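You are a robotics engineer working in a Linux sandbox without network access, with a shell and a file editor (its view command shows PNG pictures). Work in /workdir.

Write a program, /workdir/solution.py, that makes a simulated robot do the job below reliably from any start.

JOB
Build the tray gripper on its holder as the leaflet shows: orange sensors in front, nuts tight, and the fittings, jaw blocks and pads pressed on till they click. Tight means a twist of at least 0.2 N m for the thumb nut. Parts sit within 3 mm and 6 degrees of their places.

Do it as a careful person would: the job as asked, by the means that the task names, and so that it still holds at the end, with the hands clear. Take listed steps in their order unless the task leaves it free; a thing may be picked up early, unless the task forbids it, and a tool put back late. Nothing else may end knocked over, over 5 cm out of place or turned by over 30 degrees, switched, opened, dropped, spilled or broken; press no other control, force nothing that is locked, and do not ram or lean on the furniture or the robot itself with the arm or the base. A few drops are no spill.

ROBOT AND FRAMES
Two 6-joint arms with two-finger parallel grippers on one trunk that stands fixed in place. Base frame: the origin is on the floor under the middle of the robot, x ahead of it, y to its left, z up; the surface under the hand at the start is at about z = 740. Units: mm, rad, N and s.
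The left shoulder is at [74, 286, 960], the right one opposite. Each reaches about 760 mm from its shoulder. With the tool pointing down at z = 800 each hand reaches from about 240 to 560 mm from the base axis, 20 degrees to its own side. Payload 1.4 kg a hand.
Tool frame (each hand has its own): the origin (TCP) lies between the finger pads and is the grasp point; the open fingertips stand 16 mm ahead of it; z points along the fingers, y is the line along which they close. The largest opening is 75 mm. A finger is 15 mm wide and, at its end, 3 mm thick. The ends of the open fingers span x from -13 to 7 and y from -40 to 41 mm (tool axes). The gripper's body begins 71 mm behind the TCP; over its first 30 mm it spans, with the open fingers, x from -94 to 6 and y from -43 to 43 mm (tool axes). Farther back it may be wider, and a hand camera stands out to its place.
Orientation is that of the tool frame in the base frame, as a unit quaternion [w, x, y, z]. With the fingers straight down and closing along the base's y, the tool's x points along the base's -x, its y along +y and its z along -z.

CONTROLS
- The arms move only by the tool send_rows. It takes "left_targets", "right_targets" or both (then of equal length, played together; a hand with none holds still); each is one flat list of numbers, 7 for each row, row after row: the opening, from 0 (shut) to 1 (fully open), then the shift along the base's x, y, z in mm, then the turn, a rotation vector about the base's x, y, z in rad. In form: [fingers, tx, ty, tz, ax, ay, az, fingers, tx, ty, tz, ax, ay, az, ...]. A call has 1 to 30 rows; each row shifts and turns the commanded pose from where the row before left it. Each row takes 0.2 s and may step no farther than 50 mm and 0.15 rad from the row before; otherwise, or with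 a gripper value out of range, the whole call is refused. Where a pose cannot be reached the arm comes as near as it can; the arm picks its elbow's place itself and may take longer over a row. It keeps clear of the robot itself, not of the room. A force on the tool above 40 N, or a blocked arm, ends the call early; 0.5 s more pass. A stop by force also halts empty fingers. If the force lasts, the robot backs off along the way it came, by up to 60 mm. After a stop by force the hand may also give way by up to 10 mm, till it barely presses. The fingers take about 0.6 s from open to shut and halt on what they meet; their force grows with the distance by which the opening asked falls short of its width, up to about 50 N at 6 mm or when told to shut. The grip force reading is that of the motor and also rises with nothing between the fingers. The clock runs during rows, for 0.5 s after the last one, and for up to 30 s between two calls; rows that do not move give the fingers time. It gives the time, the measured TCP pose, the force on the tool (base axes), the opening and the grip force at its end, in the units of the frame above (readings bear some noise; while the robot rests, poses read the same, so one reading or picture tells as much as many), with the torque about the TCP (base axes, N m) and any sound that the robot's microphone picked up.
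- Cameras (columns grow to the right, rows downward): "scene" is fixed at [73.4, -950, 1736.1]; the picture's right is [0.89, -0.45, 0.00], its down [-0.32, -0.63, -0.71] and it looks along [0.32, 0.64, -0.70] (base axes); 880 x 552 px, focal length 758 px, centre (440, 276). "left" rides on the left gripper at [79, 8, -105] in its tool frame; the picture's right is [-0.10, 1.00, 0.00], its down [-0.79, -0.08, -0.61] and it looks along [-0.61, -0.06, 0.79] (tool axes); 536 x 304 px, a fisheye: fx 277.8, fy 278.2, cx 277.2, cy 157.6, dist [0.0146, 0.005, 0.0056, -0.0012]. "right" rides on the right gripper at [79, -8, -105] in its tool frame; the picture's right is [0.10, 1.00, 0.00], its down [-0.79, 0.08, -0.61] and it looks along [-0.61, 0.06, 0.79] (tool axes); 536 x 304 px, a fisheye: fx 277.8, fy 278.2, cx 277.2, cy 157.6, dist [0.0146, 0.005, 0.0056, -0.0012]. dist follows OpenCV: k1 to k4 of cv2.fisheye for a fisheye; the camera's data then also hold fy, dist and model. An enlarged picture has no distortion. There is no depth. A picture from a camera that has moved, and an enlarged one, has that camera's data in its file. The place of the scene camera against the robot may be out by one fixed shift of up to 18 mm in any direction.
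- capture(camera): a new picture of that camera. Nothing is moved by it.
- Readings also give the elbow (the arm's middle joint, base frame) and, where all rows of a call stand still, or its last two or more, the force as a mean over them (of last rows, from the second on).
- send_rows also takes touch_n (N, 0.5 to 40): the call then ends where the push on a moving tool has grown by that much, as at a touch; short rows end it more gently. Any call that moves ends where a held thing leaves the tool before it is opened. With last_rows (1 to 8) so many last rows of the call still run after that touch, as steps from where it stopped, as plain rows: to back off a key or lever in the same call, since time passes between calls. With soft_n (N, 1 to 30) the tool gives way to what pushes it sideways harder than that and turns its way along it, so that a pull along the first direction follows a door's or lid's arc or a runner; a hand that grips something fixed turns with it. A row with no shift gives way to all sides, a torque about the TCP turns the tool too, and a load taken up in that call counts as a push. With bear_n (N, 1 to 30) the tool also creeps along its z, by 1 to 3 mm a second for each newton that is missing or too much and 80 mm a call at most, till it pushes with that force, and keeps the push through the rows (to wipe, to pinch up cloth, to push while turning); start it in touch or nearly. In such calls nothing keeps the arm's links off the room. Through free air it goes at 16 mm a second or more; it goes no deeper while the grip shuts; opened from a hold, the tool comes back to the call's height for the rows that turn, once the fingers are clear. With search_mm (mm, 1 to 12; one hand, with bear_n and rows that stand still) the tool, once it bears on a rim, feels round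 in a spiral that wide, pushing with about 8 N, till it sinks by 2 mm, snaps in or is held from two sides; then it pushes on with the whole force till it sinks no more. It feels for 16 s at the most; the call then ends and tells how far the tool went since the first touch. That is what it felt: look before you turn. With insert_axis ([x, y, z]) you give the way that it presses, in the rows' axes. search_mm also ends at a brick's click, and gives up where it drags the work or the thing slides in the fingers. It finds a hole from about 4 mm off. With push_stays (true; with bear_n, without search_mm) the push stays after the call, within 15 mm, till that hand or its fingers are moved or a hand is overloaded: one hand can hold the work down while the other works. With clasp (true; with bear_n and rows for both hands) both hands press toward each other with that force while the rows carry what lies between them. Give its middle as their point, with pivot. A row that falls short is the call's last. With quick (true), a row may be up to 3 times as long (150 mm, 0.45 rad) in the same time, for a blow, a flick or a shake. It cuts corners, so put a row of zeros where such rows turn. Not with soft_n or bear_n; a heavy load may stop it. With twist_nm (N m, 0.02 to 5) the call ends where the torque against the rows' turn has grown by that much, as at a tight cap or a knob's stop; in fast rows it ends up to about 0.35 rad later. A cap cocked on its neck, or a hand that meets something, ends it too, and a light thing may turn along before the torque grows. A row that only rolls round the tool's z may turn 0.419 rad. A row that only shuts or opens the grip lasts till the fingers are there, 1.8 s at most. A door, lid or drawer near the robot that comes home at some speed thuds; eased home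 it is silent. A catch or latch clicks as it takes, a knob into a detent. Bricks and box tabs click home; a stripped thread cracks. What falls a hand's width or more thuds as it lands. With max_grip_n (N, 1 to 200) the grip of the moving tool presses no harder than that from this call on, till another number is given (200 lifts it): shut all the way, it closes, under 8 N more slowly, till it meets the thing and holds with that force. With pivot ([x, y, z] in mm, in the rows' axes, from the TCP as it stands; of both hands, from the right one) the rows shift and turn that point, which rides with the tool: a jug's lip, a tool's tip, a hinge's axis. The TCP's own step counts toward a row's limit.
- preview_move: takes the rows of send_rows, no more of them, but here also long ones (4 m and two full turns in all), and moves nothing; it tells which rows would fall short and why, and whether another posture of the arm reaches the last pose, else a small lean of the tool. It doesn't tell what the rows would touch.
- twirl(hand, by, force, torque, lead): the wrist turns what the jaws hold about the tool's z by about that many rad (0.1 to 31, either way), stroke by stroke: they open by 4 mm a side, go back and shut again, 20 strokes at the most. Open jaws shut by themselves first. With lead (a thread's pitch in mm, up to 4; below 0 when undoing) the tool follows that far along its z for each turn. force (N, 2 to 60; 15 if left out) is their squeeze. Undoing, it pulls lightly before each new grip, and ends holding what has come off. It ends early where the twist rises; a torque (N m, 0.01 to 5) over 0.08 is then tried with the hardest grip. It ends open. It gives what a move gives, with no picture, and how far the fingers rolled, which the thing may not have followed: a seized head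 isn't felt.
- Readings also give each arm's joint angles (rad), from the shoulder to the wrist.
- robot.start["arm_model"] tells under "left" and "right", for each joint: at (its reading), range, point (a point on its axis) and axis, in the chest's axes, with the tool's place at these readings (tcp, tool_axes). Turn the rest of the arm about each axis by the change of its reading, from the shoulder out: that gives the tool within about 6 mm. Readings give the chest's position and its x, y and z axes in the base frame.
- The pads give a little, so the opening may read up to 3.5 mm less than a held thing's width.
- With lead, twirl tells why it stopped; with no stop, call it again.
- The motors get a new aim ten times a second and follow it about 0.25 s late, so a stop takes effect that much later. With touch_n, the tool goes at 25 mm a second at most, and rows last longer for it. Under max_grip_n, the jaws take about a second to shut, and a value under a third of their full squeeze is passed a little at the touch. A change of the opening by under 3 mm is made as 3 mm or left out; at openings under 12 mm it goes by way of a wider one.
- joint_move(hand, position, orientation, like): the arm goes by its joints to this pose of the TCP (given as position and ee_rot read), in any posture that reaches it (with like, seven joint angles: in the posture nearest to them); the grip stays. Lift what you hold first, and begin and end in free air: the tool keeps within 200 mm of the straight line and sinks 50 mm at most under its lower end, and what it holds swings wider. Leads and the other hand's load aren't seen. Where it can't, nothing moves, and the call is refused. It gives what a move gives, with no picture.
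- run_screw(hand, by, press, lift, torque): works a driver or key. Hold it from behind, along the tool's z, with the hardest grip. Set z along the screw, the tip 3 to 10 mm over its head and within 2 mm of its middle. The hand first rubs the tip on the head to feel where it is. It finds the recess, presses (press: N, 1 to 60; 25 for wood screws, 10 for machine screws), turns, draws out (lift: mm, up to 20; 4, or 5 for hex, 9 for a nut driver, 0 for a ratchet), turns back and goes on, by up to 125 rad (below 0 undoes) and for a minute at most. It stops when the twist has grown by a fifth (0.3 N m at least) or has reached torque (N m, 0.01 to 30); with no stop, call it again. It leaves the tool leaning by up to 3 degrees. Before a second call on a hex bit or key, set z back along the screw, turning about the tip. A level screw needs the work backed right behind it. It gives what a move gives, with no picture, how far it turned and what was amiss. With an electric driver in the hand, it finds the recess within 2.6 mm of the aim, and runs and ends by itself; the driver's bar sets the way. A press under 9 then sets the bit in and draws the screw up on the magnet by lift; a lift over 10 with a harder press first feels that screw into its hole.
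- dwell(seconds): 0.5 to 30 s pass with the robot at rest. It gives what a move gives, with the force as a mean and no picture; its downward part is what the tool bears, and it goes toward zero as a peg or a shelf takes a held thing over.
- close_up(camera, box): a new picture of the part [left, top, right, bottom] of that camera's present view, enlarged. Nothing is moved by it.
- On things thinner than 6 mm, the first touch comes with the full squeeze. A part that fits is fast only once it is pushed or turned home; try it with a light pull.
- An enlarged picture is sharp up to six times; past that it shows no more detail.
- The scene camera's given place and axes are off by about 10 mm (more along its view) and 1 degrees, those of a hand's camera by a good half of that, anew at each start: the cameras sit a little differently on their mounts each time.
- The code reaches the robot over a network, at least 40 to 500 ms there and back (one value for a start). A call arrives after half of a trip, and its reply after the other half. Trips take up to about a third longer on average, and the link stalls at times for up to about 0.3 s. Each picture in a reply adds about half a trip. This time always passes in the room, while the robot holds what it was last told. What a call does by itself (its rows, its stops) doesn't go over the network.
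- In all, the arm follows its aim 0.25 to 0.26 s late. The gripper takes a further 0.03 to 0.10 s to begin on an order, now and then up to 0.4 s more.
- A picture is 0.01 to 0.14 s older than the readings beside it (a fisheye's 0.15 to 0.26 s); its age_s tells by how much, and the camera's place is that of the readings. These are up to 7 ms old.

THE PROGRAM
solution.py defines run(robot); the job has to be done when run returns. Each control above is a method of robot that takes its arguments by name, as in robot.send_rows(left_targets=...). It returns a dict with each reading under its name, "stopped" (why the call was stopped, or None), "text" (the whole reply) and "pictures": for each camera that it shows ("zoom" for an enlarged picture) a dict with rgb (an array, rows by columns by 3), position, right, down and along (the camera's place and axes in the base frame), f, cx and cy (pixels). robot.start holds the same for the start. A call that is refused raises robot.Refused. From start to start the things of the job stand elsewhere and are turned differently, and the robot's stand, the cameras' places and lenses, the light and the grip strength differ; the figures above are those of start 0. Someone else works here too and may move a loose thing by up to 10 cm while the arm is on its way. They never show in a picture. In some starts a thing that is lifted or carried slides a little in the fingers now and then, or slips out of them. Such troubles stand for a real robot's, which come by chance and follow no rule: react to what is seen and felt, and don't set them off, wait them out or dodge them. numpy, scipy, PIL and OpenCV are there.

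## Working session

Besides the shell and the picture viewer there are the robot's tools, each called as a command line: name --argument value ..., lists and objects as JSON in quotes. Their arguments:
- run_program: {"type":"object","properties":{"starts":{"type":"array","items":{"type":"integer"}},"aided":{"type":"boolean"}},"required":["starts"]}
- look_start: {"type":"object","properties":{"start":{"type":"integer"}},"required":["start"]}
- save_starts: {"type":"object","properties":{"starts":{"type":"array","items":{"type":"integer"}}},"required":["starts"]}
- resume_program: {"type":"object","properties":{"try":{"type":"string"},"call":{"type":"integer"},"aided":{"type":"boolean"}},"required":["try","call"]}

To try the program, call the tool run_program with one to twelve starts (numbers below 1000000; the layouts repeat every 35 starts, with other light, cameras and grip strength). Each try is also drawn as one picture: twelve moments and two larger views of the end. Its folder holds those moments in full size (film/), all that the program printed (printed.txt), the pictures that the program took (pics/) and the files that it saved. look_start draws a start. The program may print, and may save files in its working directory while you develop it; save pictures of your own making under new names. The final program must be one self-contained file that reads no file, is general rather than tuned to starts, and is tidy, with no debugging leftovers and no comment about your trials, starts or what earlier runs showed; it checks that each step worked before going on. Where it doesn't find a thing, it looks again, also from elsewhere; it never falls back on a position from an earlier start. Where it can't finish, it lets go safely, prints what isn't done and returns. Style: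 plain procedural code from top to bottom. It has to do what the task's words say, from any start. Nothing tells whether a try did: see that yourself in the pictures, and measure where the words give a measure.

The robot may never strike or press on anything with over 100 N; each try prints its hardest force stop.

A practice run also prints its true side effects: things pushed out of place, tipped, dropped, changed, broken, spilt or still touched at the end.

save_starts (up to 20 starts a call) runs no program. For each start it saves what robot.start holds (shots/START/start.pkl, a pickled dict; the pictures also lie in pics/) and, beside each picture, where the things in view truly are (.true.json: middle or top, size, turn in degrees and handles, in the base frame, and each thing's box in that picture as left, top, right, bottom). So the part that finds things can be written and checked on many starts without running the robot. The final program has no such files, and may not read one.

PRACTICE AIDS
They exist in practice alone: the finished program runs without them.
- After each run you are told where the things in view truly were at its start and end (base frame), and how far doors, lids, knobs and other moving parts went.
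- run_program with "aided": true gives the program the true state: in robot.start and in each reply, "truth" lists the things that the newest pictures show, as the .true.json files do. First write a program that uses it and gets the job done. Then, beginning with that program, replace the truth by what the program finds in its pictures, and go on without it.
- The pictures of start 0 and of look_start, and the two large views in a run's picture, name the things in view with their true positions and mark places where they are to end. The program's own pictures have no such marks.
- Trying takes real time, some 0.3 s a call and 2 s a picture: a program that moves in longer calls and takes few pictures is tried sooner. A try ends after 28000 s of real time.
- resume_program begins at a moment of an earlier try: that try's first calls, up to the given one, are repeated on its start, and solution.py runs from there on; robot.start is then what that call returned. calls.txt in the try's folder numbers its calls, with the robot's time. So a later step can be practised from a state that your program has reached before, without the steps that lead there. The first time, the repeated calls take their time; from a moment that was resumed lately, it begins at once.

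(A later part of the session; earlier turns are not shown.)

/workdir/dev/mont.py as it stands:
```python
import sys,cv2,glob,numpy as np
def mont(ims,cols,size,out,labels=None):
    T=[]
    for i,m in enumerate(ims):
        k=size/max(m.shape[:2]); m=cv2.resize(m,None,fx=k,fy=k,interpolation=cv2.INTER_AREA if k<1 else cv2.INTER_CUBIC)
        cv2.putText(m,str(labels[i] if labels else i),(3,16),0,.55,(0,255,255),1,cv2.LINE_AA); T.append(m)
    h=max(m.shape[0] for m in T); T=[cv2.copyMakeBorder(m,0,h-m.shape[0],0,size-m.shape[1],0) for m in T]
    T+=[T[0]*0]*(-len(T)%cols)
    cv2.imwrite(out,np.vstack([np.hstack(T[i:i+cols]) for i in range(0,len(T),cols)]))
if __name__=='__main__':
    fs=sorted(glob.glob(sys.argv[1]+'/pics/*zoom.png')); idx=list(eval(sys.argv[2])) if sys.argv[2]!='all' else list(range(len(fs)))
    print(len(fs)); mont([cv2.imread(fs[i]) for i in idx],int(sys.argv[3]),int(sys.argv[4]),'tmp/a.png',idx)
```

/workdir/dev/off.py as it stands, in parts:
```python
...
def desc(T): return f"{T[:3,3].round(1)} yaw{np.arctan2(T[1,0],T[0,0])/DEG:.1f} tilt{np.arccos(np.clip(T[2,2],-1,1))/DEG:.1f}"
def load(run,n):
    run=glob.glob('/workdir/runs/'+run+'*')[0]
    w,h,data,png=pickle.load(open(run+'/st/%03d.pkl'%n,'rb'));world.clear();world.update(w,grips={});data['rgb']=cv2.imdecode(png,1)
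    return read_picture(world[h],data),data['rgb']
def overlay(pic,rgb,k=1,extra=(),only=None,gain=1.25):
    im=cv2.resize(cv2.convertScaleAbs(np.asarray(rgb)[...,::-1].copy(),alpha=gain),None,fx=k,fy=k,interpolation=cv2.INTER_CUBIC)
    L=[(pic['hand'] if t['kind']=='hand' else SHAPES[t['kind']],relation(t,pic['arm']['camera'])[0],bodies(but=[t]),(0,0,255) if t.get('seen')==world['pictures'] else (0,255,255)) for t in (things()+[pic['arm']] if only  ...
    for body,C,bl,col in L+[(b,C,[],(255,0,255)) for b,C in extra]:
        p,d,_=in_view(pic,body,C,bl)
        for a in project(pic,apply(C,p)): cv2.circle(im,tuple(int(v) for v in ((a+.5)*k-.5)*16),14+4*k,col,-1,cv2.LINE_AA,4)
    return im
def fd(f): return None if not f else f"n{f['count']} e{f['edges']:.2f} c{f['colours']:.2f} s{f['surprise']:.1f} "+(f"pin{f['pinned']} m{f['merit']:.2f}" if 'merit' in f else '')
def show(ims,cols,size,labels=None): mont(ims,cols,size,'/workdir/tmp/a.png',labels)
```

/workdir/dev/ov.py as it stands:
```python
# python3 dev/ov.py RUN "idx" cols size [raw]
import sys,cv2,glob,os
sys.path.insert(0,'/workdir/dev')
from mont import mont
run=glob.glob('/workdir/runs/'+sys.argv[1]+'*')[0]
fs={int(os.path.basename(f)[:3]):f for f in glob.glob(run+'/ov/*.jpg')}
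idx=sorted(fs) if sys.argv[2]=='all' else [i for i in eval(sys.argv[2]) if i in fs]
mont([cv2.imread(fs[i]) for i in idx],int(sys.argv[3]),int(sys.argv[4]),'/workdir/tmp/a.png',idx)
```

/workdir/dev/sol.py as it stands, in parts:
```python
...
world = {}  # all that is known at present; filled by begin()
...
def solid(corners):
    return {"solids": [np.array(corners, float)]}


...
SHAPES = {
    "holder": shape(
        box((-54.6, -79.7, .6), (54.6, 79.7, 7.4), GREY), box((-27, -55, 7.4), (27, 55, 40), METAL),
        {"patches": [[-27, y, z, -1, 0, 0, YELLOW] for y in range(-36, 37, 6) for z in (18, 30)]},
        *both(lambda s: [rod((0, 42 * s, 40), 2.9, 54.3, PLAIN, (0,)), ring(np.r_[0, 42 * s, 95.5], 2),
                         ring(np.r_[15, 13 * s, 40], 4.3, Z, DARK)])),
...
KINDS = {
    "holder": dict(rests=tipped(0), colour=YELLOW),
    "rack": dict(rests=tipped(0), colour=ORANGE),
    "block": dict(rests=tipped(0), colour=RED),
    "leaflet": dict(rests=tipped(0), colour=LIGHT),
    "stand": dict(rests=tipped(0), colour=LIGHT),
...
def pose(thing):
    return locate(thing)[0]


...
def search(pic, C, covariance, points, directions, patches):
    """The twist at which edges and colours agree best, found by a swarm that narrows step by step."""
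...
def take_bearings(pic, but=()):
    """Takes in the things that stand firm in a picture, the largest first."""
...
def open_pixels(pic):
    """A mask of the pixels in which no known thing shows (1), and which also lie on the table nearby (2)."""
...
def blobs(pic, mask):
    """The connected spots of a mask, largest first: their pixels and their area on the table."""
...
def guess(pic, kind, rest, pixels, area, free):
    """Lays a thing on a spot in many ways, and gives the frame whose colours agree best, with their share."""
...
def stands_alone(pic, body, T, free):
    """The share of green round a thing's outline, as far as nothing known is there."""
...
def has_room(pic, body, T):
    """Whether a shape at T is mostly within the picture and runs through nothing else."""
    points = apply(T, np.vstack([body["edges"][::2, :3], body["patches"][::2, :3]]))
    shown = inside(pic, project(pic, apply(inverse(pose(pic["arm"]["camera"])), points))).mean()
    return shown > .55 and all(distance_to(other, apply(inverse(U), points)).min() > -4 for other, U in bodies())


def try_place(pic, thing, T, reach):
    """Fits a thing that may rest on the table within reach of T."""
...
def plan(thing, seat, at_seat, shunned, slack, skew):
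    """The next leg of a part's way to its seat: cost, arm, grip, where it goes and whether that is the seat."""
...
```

View /workdir/tmp/a.png

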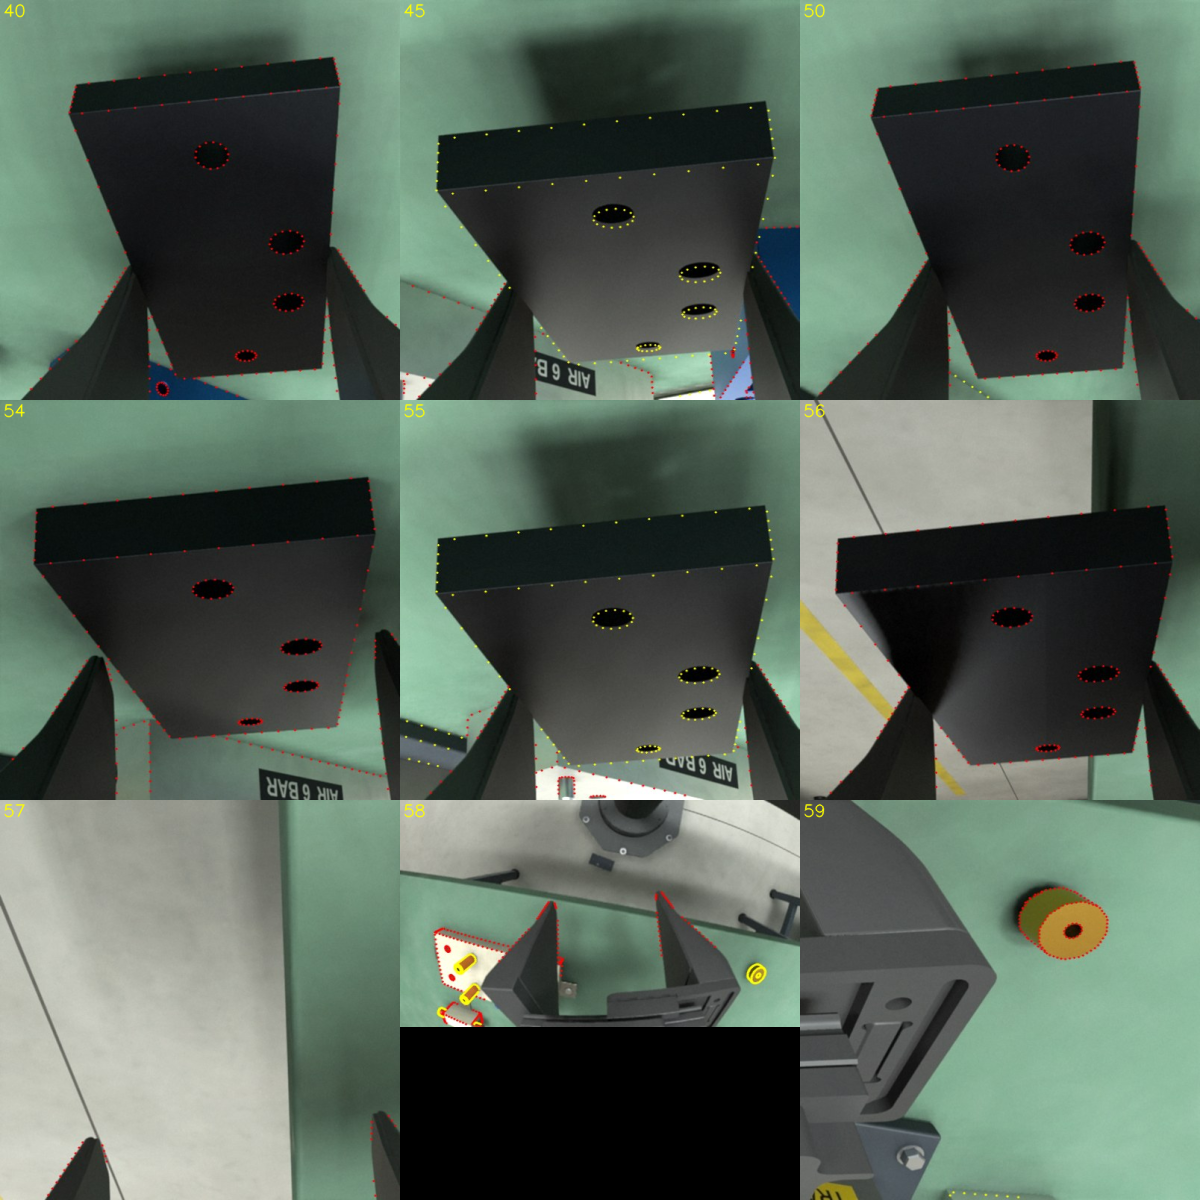

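View /workdir/runs/020_start5/film.png

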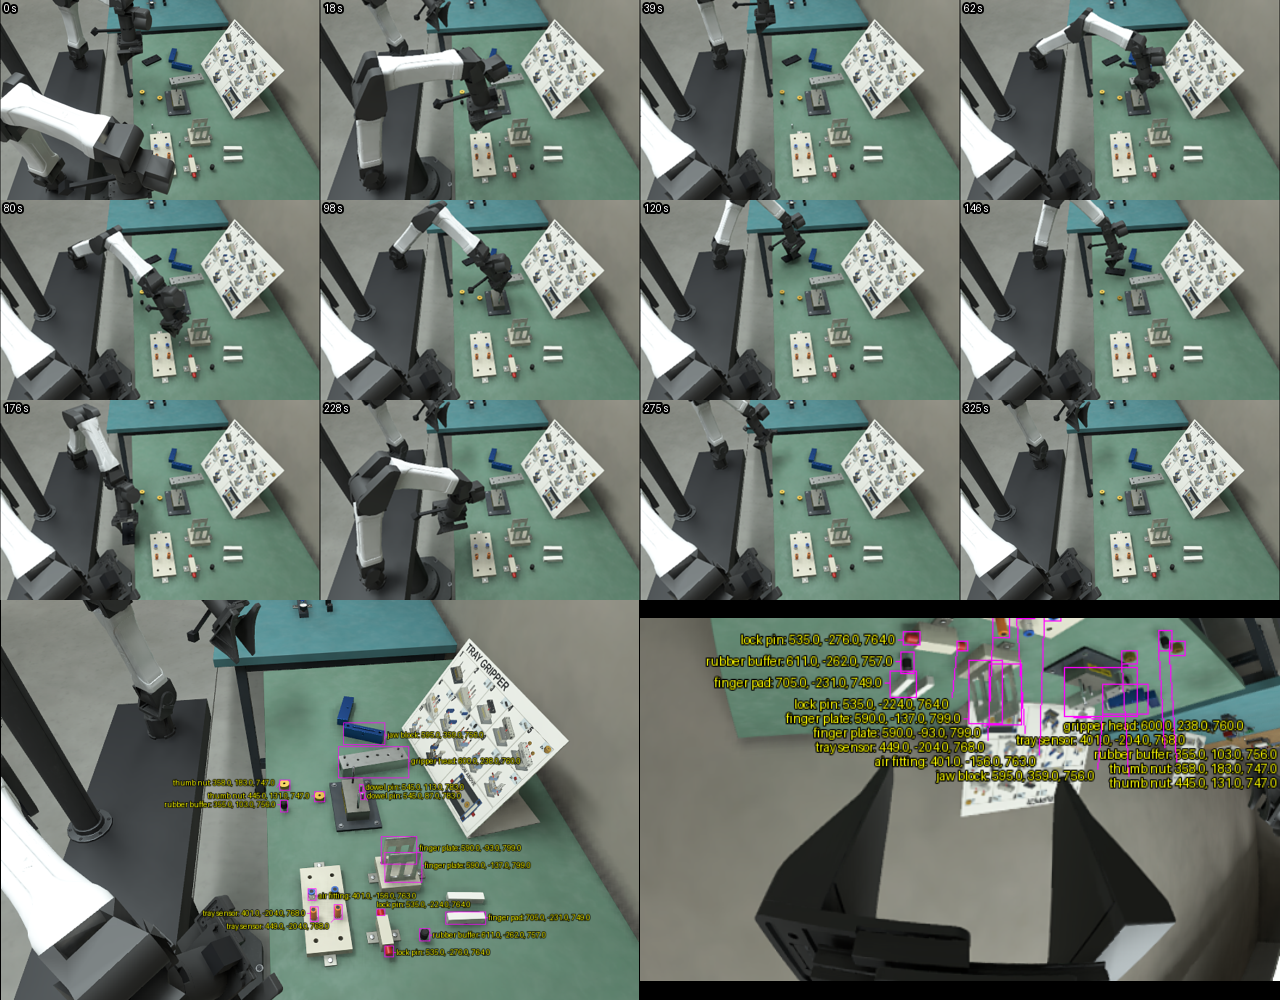

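```bash
cd /workdir
nproc; python3 - <<'E'
import glob,re
for f in sorted(glob.glob('runs/0*/log.txt')):
    tg=None;kind=None;n=0;out=[]
    for l in open(f):
        m=re.search(r'> take (\w+)',l)
        if m: kind=m.group(1);pend=True
        m=re.search(r'send_ \w n1 o0 .*-> t([\d.]+) \[([^\]]*)\].*gap ([\d.]+)',l)
        if m and kind and pend: tg=float(m.group(1));p0=m.group(2);pend=False;n+=1
        if 'left the tool' in l and 'send_' in l:
            m=re.search(r'-> t([\d.]+) \[([^\]]*)\]',l);out.append(f"   lift#{n} {kind} dt {float(m.group(1))-tg:.1f} from [{p0}] at [{m.group(2)}] "+l[l.index('gap'):].strip()[:90])
    if n: print(f,n,'lifts');[print(o) for o in out]
E
```

```text
2
runs/008_start0/log.txt 4 lifts
runs/009_start0/log.txt 7 lifts
runs/010_start0/log.txt 5 lifts
runs/012_start0/log.txt 1 lifts
runs/014_start0/log.txt 2 lifts
runs/015_start0/log.txt 7 lifts
runs/017_start1/log.txt 14 lifts
runs/019_start2/log.txt 21 lifts
runs/019_start3/log.txt 25 lifts
   lift#3 adapter dt 1.6 from [344.9, 408.8, 754.0] at [345.0, 408.6, 783.6] gap 0.0 29.5 row 3: the held thing left the tool [reset]
   lift#7 nut dt 2.9 from [256.9, 158.3, 760.9] at [389.8, 105.4, 856.1] gap 0.0 45.5 row 5: the held thing left the tool [reset]
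   lift#24 pad dt 7.6 from [617.9, -330.4, 765.2] at [284.9, 82.1, 797.2] gap 0.0 44.4 row 27: the held thing left the tool [reset]
runs/020_start4/log.txt 16 lifts
   lift#11 jaw dt 4.6 from [319.1, 354.2, 767.3] at [445.5, 225.4, 902.0] gap 0.0 39.0 row 10: the held thing left the tool [reset] {'heard': 'thud'}
runs/020_start5/log.txt 6 lifts
   lift#3 adapter dt 4.6 from [425.4, 448.7, 759.1] at [517.2, 335.5, 855.8] gap 0.0 26.6 row 10: the held thing left the tool [reset]
   lift#4 adapter dt 3.5 from [483.8, 354.1, 754.8] at [420.9, 320.3, 823.7] gap 0.0 25.7 row 4: the held thing left the tool [reset]
   lift#5 adapter dt 3.5 from [436.0, 345.5, 758.0] at [480.5, 270.1, 855.6] gap 0.0 27.1 row 5: the held thing left the tool [reset]
runs/020_start6/log.txt 7 lifts
   lift#4 head dt 3.2 from [354.1, 423.3, 758.8] at [395.7, 401.5, 841.9] gap 0.0 40.5 row 4: the held thing left the tool [reset]
   lift#7 nut dt 1.4 from [327.8, 104.5, 761.4] at [327.1, 104.8, 789.7] gap 0.0 40.8 row 3: the held thing left the tool [reset]
runs/020_start9/log.txt 21 lifts
```

```bash
cd /workdir; cat /tmp/p1.py; cat dev/tp.py; cat dev/e1.py; cat dev/ed.py; ls surv
```

```text
import sys;sys.path.insert(0,'/workdir/dev')
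from off import *
def snapload(k):
    w=pickle.load(open(glob.glob('/workdir/snaps/k'+k+'*')[0],'rb'));world.clear();world.update(w,grips={})
def tdesc(T): return f"t{np.degrees(np.arccos(np.clip(-T[2,2],-1,1)))*(1 if T[2,0]<=0.01 else -1):.0f}s{np.degrees(np.arcsin(np.clip(abs(T[2,1]),0,1))):.0f}"
def why(t,T,way):
    g=grips_of(t['kind']);obs=[b for b in things() if b is not t]
    tools=(T@spins_of(t['kind'])@g['frames'][:,None]);gaps=np.broadcast_to(opening_for(g['widths'])[:,None],tools.shape[:2]).ravel();tools=tools.reshape(-1,4,4)
    for h in HANDS:
        c=posture_costs(h,tools,way,bias_of(world[h]));ok=np.flatnonzero(np.isfinite(c))
        table=clearance(*balls_at(h,tools[ok],gaps[ok]),[],8);print(h,'reach',len(ok),'table ok',(table>1).sum(),'bias',bias_of(world[h])/DEG)
        for i in ok[np.argsort(-table)[:6]]:
            r={b['kind']+str(middle(b)[:2].round()):round(float(robot_clearance(h,np.array([tools[i],tools[i]@shift(-BACK_OFF*Z)]),gaps[i],[(SHAPES[b['kind']],pose(b))],8).min()),1) for b in obs}
            tb=float(robot_clearance(h,tools[i][None],gaps[i],[],8)[0])
            print('  ',tdesc(tools[i]),tools[i][:3,3].round(),'table %.1f'%tb,{k:v for k,v in r.items() if v<min(tb,8)-.1})
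if __name__=='__main__':
    snapload('47.8');t=things('adapter')[0];why(t,pose(t),30*Z)
    snapload('702.9');t=[t for t in things('pad') if not t['done']][0];print(desc(pose(t)));why(t,pose(t),30*Z)
    s=[s for s in world['steps'] if s['part'] is None][0];why(t,seat_of(s),way_to(s))
# offline test of the planner: python3 tp.py "[surveyed starts]" seed [path] ; seed>0 moves loose things at random
import sys
from off import *
def layout(s,seed):
    w=pickle.load(open(f'/workdir/surv/{s}.pkl','rb'));world.clear();world.update(w,grips={},odds=np.ones(len(TABLE_GRID)));rnd=np.random.default_rng(seed*100+s)
    for t in world['things']:
        if t['kind'] in FIXTURES or t['on'] is not None or (seed==0 and t['known']): continue
        k=t['kind'];T=pose(t) if t['known'] else pose(things(k)[0]);m=apply(T,SHAPES[k]['middle'])
        for _ in range(200):
            a=rnd.uniform(0,6.3);p=m+rnd.uniform(30,100)*np.r_[np.cos(a),np.sin(a),0];U=resting(k,about(Z,rnd.uniform(0,6.3))@T,*p[:2])
            pts=apply(U,np.vstack([SHAPES[k]['edges'][:,:3],SHAPES[k]['patches'][:,:3]]))
            if 230<p[0]<700 and min(length((p-BASE[h])[:2]) for h in HANDS)<660 and min(distance_to(b,apply(inverse(F),pts)).min() for b,F in bodies([t]))>20: put(t,None,U,np.eye(6)*1e-6);break
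    for h in HANDS: world[h]['read']=skeleton(h,PARKED[h])[0]
def tdesc(T): return f"t{np.degrees(np.arccos(np.clip(-T[2,2],-1,1)))*(1 if T[2,0]<=0.01 else -1):.0f}s{np.degrees(np.arcsin(np.clip(abs(T[2,1]),0,1))):.0f}"
def go(s,seed):
    layout(s,seed);t0=time.time();H=things('holder')[0];out=[];legs=0
    for kind,seat,_ in STEPS:
        step={'kind':kind,'on':H,'seat':seat};goal=seat_of(step);txt='';odd=False
        for n in range(5):
            t1=time.time();c=next_leg(step,0)
            if c is None: t=[t for t in things(kind) if not t['done']][0];txt+=f' NONE {desc(pose(t))}';odd=True;break
            t,p=c;legs+=1;arm=p['arm'];A=pose(t)@p['spin']@p['grip'];B=p['target']@p['grip']
            txt+=f" {arm['name'][0]}[{p['cost']:.0f} w{p['width']:.0f} {tdesc(A)}>{tdesc(B)}"+(f" sl{p['slack']} sk{p['skew']/DEG:.0f} {time.time()-t1:.0f}s" if p['slack'] else '')+']';odd|=p['slack']>0 or n>1
            if 'path' in sys.argv:
                t1=time.time()
                if find_path(arm,A@shift(-BACK_OFF*Z),opening_for(p['width'],p['skew'])) is None: txt+='NOPATH1';odd=True
                arm['read']=reading_for(arm,shift(way_out_of(t))@A);put(t,arm,inverse(p['grip']),np.eye(6)*1e-6);arm['holds']=t
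                if find_path(arm,shift(way_to(step) if p['final'] else 30*Z)@B,p['width']) is None: txt+='NOPATH2';odd=True
                arm['holds']=None;arm['read']=reading_for(arm,B@shift(-BACK_OFF*Z));put(t,None,p['target'],np.eye(6)*1e-6)
                if find_path(arm,pose(arm)*0+skeleton(arm['name'],PARKED[arm['name']])[0],opening_for(p['width'])) is None: txt+='NOPATH3';odd=True
                arm['read']=skeleton(arm['name'],PARKED[arm['name']])[0]
                if time.time()-t1>6: txt+=f'slow{time.time()-t1:.0f}';odd=True
            put(t,None,p['target'],np.eye(6)*1e-6)
            if p['final']: break
        put(t,H,seat,np.eye(6)*1e-6);t['done']=True
        if odd or 'all' in sys.argv: out.append(kind+txt)
    print(s,seed,pose(H)[:2,3].round(),f'{time.time()-t0:.0f}s legs {legs}:',' | '.join(out),flush=True)
if __name__=='__main__':
    for s in eval(sys.argv[1]): go(s,int(sys.argv[2]))
SKIP=('dowel','nut','fitting','buffer')
def main():
    world['steps']=[s for s in world['steps'] if s['kind'] not in SKIP]
    build()
_fp=fit_part
def fit_part(step):
    D['tries']=0
    return _fp(step)
_tk=take
def take(*a):
    D['tries']+=1
    if D['tries']>5: raise Exception('too many tries')
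    return _tk(*a)
def sub(f,a,b):
    f='/workdir/src/'+f if '/' not in f else f
    s=open(f).read();assert s.count(a)==1,(f,s.count(a),a);open(f,'w').write(s.replace(a,b))
def func(f,name,new):
    "replace a top-level function"
    import re
    f='/workdir/src/'+f if '/' not in f else f
    s=open(f).read();m=re.search(r'^def '+name+r'\(.*?(?=^\S|\Z)',s,re.S|re.M);assert m,name
    m=re.search(r'^def '+name+r'\([^\n]*\n(?:(?:[ \t][^\n]*)?\n)*',s,re.M)
    open(f,'w').write(s[:m.start()]+(new.strip('\n')+'\n\n\n' if new.strip() else '')+s[m.end():])
10.pkl
11.pkl
3.pkl
4.pkl
5.pkl
6.pkl
7.pkl
8.pkl
9.pkl
```

```bash
cd /workdir; sed -n 78,85p runs/020_start4/log.txt | cut -c1-200; cat > /tmp/b1.py <<'E'
import sys; sys.path.insert(0,'/workdir/dev')
from off import *
n=int(sys.argv[2])
pic,rgb=load(sys.argv[1],n);take_bearings(pic)
kind=sys.argv[3]
free=open_pixels(pic);thing=next(t for t in world['things'] if t['kind']==kind and not t['known'])
colour=pic["colours"][0][..., KINDS[kind]["colour"]] > 0
ims=[]
for p,a in blobs(pic,colour&(free>1))[:2]:
    print('blob',len(p),a)
    for rest in KINDS[kind]['rests']:
        T,share=guess(pic,kind,rest,p,a,free)
        f=try_place(pic,thing,T,2+.06*SHAPES[kind]['radius']);cam=pose(pic['arm']['camera'])
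        print(desc(T),round(share,2),fd(f),f and (f['pinned'],has_room(pic,SHAPES[kind],cam@f['C']),stands_alone(pic,SHAPES[kind],cam@f['C'],free)))
        if f: ims.append(overlay(pic,rgb,1,[(SHAPES[kind],f['C'])],[]))
show(ims,4,400)
E
grep -n "PIC" runs/020_start4/log.txt | sed -n 16,19p
```

```text
  36.0 c15      fit plate  n76 e0.22 c1.00 s3.5 [ 0.2 -0.8  0.1] 1.4deg
  36.1 c15      fit plate wobble n91 e0.42 c1.00 s16.4 [ 9.5 12.5  6.4] 2.3deg
  36.1 c15      fit plate  n77 e0.14 c1.00 s11.2 [-1.3  3.5  0.4] 3.6deg
  36.1 c15      fit plate wobble n96 e0.69 c1.00 s24.2 [ 9.7 16.6  7. ] 1.5deg
  38.2 c16   PIC 14 r zoom f1609
  38.4 c16   > settle pic buffer pic
  38.4 c16   < settle None [ 623.3 -375.2  748. ] yaw15.6 tilt90.0 mid [ 639.4 -371.5  748. ] n72 e0.61 c1.00 sc0.29
  40.4 c17   PIC 15 r zoom f1317
91:  42.6 c18   PIC 16 r zoom f1196
103:  47.9 c21   PIC 17 r fish
110:  49.8 c22   PIC 18 r zoom f1072
115:  52.6 c23   PIC 19 r zoom f972
```

```bash
cd /workdir; sed -n 64,79p runs/020_start4/log.txt | cut -c1-200; python3 /tmp/b1.py 020_start4 14 buffer
```

```text
  27.5 c11   > travel right [ 400. -420.  975.] yaw180.0 tilt168.0 75
  30.4 c12    send_ r n7 o75 [137.1   5.   -9.5]  -> t18.1 [426.2, -419.0, 980.3] F [-1.4, 0.3, -0.2] T [0.01, 0.0, -0.02] gap 75.0 0.1  
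  30.4 c12   < travel True 
  32.0 c13   PIC 11 r fish
  32.1 c13      fit holder  n220 e0.80 c0.86 s4.8 [0.2 3.5 2.5] 0.6deg
  32.1 c13      fit holder wobble n221 e0.79 c0.87 s0.9 [0.2 3.4 2.7] 0.6deg
  32.1 c13      fit stand  n79 e0.34 c0.76 s6.7 [ 0.8 -2.9  0.6] 0.6deg
  32.2 c13      fit block  n65 e1.00 c1.00 s3.0 [ 1.1  1.1 -0.1] 0.1deg
  32.2 c13      fit plate  n110 e0.26 c1.00 s2.8 [-1.6  0.3 -0.3] 0.9deg
  32.2 c13      fit plate  n115 e0.29 c0.86 s4.9 [-0.7  3.   0.2] 3.3deg
  33.8 c14   PIC 12 r zoom f1481
  34.1 c14   > settle pic pad pic
  34.1 c14   < settle None [ 518.2 -434.3  740. ] yaw179.7 tilt0.1 mid [ 518.2 -434.3  749.3] n70 e0.97 c1.00 sc0.25
  36.0 c15   PIC 13 r zoom f1363
  36.0 c15      fit plate  n76 e0.22 c1.00 s3.5 [ 0.2 -0.8  0.1] 1.4deg
  36.1 c15      fit plate wobble n91 e0.42 c1.00 s16.4 [ 9.5 12.5  6.4] 2.3deg
blob 3809 308.87512893977333
[ 628.6 -374.7  740. ] yaw-169.7 tilt0.0 0.99 n78 e0.46 c1.00 s1.7  (np.True_, True, np.float64(0.9999999999993207))
[ 623.2 -378.3  748. ] yaw18.2 tilt90.0 0.99 n72 e0.61 c1.00 s0.5  (np.True_, True, np.float64(0.9999999999992857))
[ 657.3 -363.   744.4] yaw-158.6 tilt75.0 0.96 n67 e0.54 c1.00 s1.6  (np.True_, True, np.float64(0.9928343949036681))
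[ 645.7 -370.2  773. ] yaw30.8 tilt180.0 0.99 n74 e0.55 c0.94 s1.6  (np.True_, True, np.float64(0.9999999999993056))
```

View /workdir/tmp/a.png

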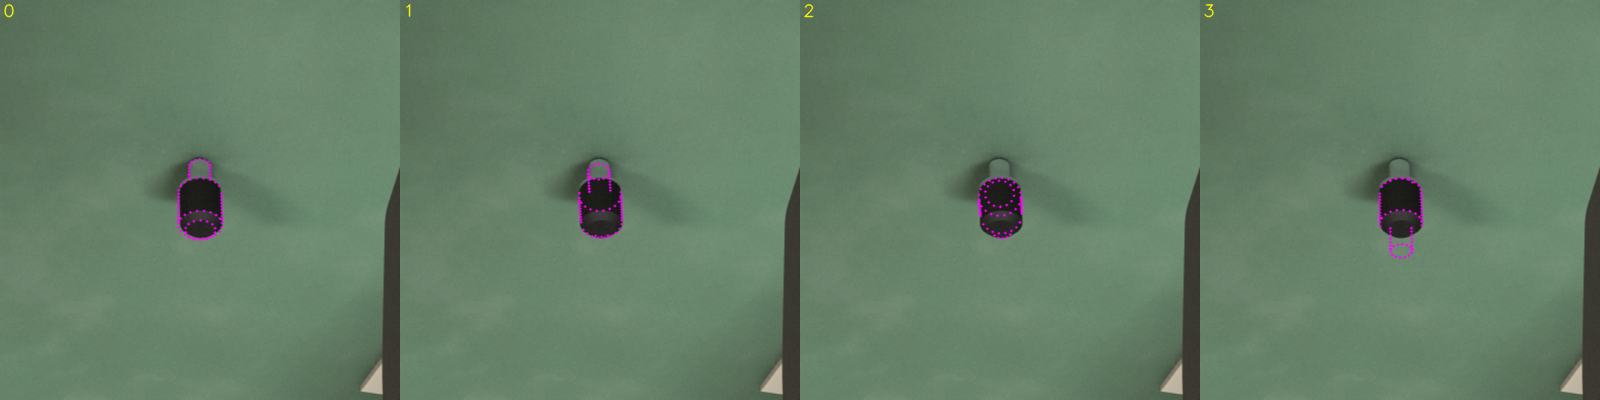

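```bash
cd /workdir; sed -n 1,63p runs/020_start4/log.txt | cut -c1-150 | grep -v "travel\|> settle"; grep TRUTH runs/020_start4/log.txt | cut -c1-170 | head -8; python3 dev/ov.py 020_start4 "[1,2,11,13]" 2 800
```

```text
   0.3 c0  PIC 1 l fish
   1.9 c0  < settle None [ 512.2 -279.3  740. ] yaw179.8 tilt0.0 mid [ 512.2 -279.3  752. ] n246 e0.75 c0.87 sc2.10
   2.0 c0  PIC 2 r fish
   2.1 c0     fit stand  n80 e0.69 c0.97 s2.4 [-19.9   9.3  -4.5] 3.0deg
   2.1 c0     fit stand wobble n79 e0.63 c0.97 s6.6 [ -7.3   1.  -23.8] 4.2deg
   2.1 c0     fit plate  n38 e0.13 c1.00 s2.2 [-0.2 -2.5  0.1] 2.7deg
   2.3 c0  < settle None [449.  -54.6 740. ] yaw-4.4 tilt0.0 mid [449.  -54.6 787.5] n277 e0.76 c0.88 sc1.47
   2.5 c0  < settle None [ 307.7 -328.4  740. ] yaw-5.0 tilt0.0 mid [ 307.7 -328.4  749. ] n482 e0.71 c0.80 sc1.36
   2.6 c0  < settle None [ 412.  -409.7  740. ] yaw-5.1 tilt0.0 mid [ 412.  -409.7  757. ] n164 e0.88 c0.85 sc1.65
   2.7 c0  < settle None [659.4 -35.3 740. ] yaw-9.8 tilt0.0 mid [787.5 -57.5 871. ] n46 e1.00 c1.00 sc2.00
   2.8 c0  > survey
   5.8 c1     send_ l n13 o75 [ 14.4 314.6   1.1]  -> t5.3 [274.2, 405.5, 997.5] F [0.2, -0.2, 0.1] T [0.01, 0.03, -0.02] gap 75.0 0.1  
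   7.8 c2    send_ r n4 o75 [-16.5   0.   -6.1]  -> t6.8 [278.5, -161.7, 991.7] F [0.3, -0.4, -0.5] T [0.0, 0.0, -0.01] gap 75.0 0.0  
   9.3 c3   PIC 3 r fish
   9.3 c3      fit rack  n198 e0.84 c1.00 s3.4 [ 1.4 -0.7 -1.1] 1.0deg
   9.4 c3      fit rack wobble n198 e0.83 c1.00 s2.9 [ 1.4 -0.7 -1.1] 1.1deg
   9.4 c3      fit holder  n256 e0.74 c0.85 s5.8 [-2.7  0.1  4.2] 1.1deg
   9.5 c3      fit stand  n74 e0.53 c0.86 s2.2 [0.6 1.5 0. ] 0.4deg
   9.5 c3      fit plate  n19 e0.11 c1.00 s1.6 [ 0.5  1.8 -0.1] 1.8deg
  11.3 c4   PIC 4 r zoom f1527
  11.4 c4      fit stand  n53 e0.26 c0.81 s10.4 [ 1.4 -0.7  0.3] 2.1deg
  11.4 c4      fit stand wobble n54 e0.31 c1.00 s5.0 [11.3  0.5  4.7] 1.5deg
  13.6 c5   PIC 5 r zoom f1027
  14.1 c5   < settle None [277.3  52.6 740. ] yaw86.5 tilt0.0 mid [277.3  52.6 747.5] n94 e0.94 c1.00 sc0.41
  16.7 c6   PIC 6 r zoom f1613
  16.8 c6      fit holder  n93 e0.72 c0.94 s4.5 [-0.5  0.3  1.3] 0.6deg
  16.8 c6      fit holder wobble n94 e0.71 c0.94 s2.0 [-0.9  0.2  1.8] 0.6deg
  17.1 c6   < settle None [ 398.3 -173.4  740. ] yaw-13.1 tilt0.0 mid [ 398.3 -173.4  756.5] n70 e0.91 c1.00 sc0.24
  19.0 c7   PIC 7 r zoom f995
  19.1 c7      fit nut  n94 e0.93 c1.00 s0.6 [-0.3 -0.4  0.7] 0.3deg
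  19.5 c7   < settle None [333.  187.4 740. ] yaw-11.8 tilt0.2 mid [333.  187.4 760. ] n178 e0.88 c1.00 sc0.48
  21.4 c8   PIC 8 r zoom f1234
  21.5 c8      fit nut  n32 e0.97 c1.00 s0.1 [-0.1 -0.1  0.1] 0.2deg
  21.7 c8   < settle None [268.2 -45.8 740. ] yaw-166.6 tilt0.0 mid [268.2 -45.8 755.3] n62 e0.76 c1.00 sc0.30
  23.6 c9    send_ r n9 o75 [  10.2 -260.9   -2. ]  -> t14.6 [288.4, -423.3, 989.0] F [0.9, 0.3, -0.2] T [0.0, 0.01, -0.03] gap 75.0 0.0  
  25.0 c10   PIC 9 r fish
  25.1 c10      fit rack  n237 e0.68 c0.92 s11.9 [  9.7 -10.2  -1.7] 0.7deg
  25.1 c10      fit rack wobble n237 e0.67 c0.92 s5.1 [  9.8 -10.2  -2. ] 1.0deg
  25.2 c10      fit holder  n331 e0.80 c0.80 s3.1 [ 0.2 -0.3 -2.7] 0.4deg
  25.2 c10      fit stand  n59 e0.46 c0.85 s13.2 [ 2.4 -1.9  0.9] 2.1deg
  25.2 c10      fit block  n66 e0.98 c1.00 s2.0 [-1.3  0.8  0.1] 0.1deg
  25.2 c10      fit plate  n101 e0.37 c1.00 s20.8 [-0.3  6.7 -0.1] 6.3deg
  27.2 c11   PIC 10 r zoom f1605
  27.2 c11      fit stand  n59 e0.27 c0.86 s10.7 [-0.7  1.9 -0.8] 1.5deg
  27.2 c11      fit stand wobble n60 e0.43 c0.70 s5.3 [ 4.  -5.5  0.9] 2.1deg
  27.2 c11      fit block  n38 e0.89 c1.00 s1.1 [ 0.2  0.3 -0.4] 0.2deg
  27.3 c11      fit plate  n93 e0.20 c1.00 s4.4 [ 0.1  1.6 -0.2] 3.0deg
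  27.3 c11      fit pin  n48 e0.62 c1.00 s0.8 [ 0.3  0.  -0.4] 1.4deg
1474.1 c586  TRUTH dowel [437.9 -88.5 768.7] yaw-3.2 tilt0.2 err [ -7.1 -25.5   0. ] true (445.0, -63.0, 784.0) 161.0 2
1474.1 c586  TRUTH dowel [439.3 -62.7 768.7] yaw-3.2 tilt0.5 err [-5.8  0.3 -0. ] true (445.0, -63.0, 784.0) 161.0 2
1474.1 c586  TRUTH adapter [423.2 -74.4 780.3] yaw-3.2 tilt0.5 err [ -5.8 -25.4   0.3] true (429.0, -49.0, 785.0) -90.0 0
1474.1 c586  TRUTH head [423.6 -74.7 790.2] yaw-3.2 tilt0.0 err [ -6.4 -24.7   0.2] true (430.0, -50.0, 810.0) -90.0 0
1474.1 c586  TRUTH nut [ 421.4 -116.8  822.3] yaw61.1 tilt0.2 err [ -8.6 -24.9  -0.2] true (430.0, -92.0, 830.0) -156.0 0
1474.1 c586  TRUTH nut [426.3 -33.  822.2] yaw-51.4 tilt0.3 err [-3.7 58.  -8.3] true (430.0, -91.0, 838.0) -10.0 0
1474.1 c586  TRUTH fitting [418.4 -60.4 810.2] yaw-3.2 tilt0.1 err [ -4.5 -24.4  -0.9] true (423.0, -36.0, 828.0) -48.0 1
1474.1 c586  TRUTH fitting [416.8 -88.3 810.3] yaw-3.2 tilt0.1 err [ -7.2 -49.3 -11.8] true (424.0, -39.0, 839.0) -48.0 5
```

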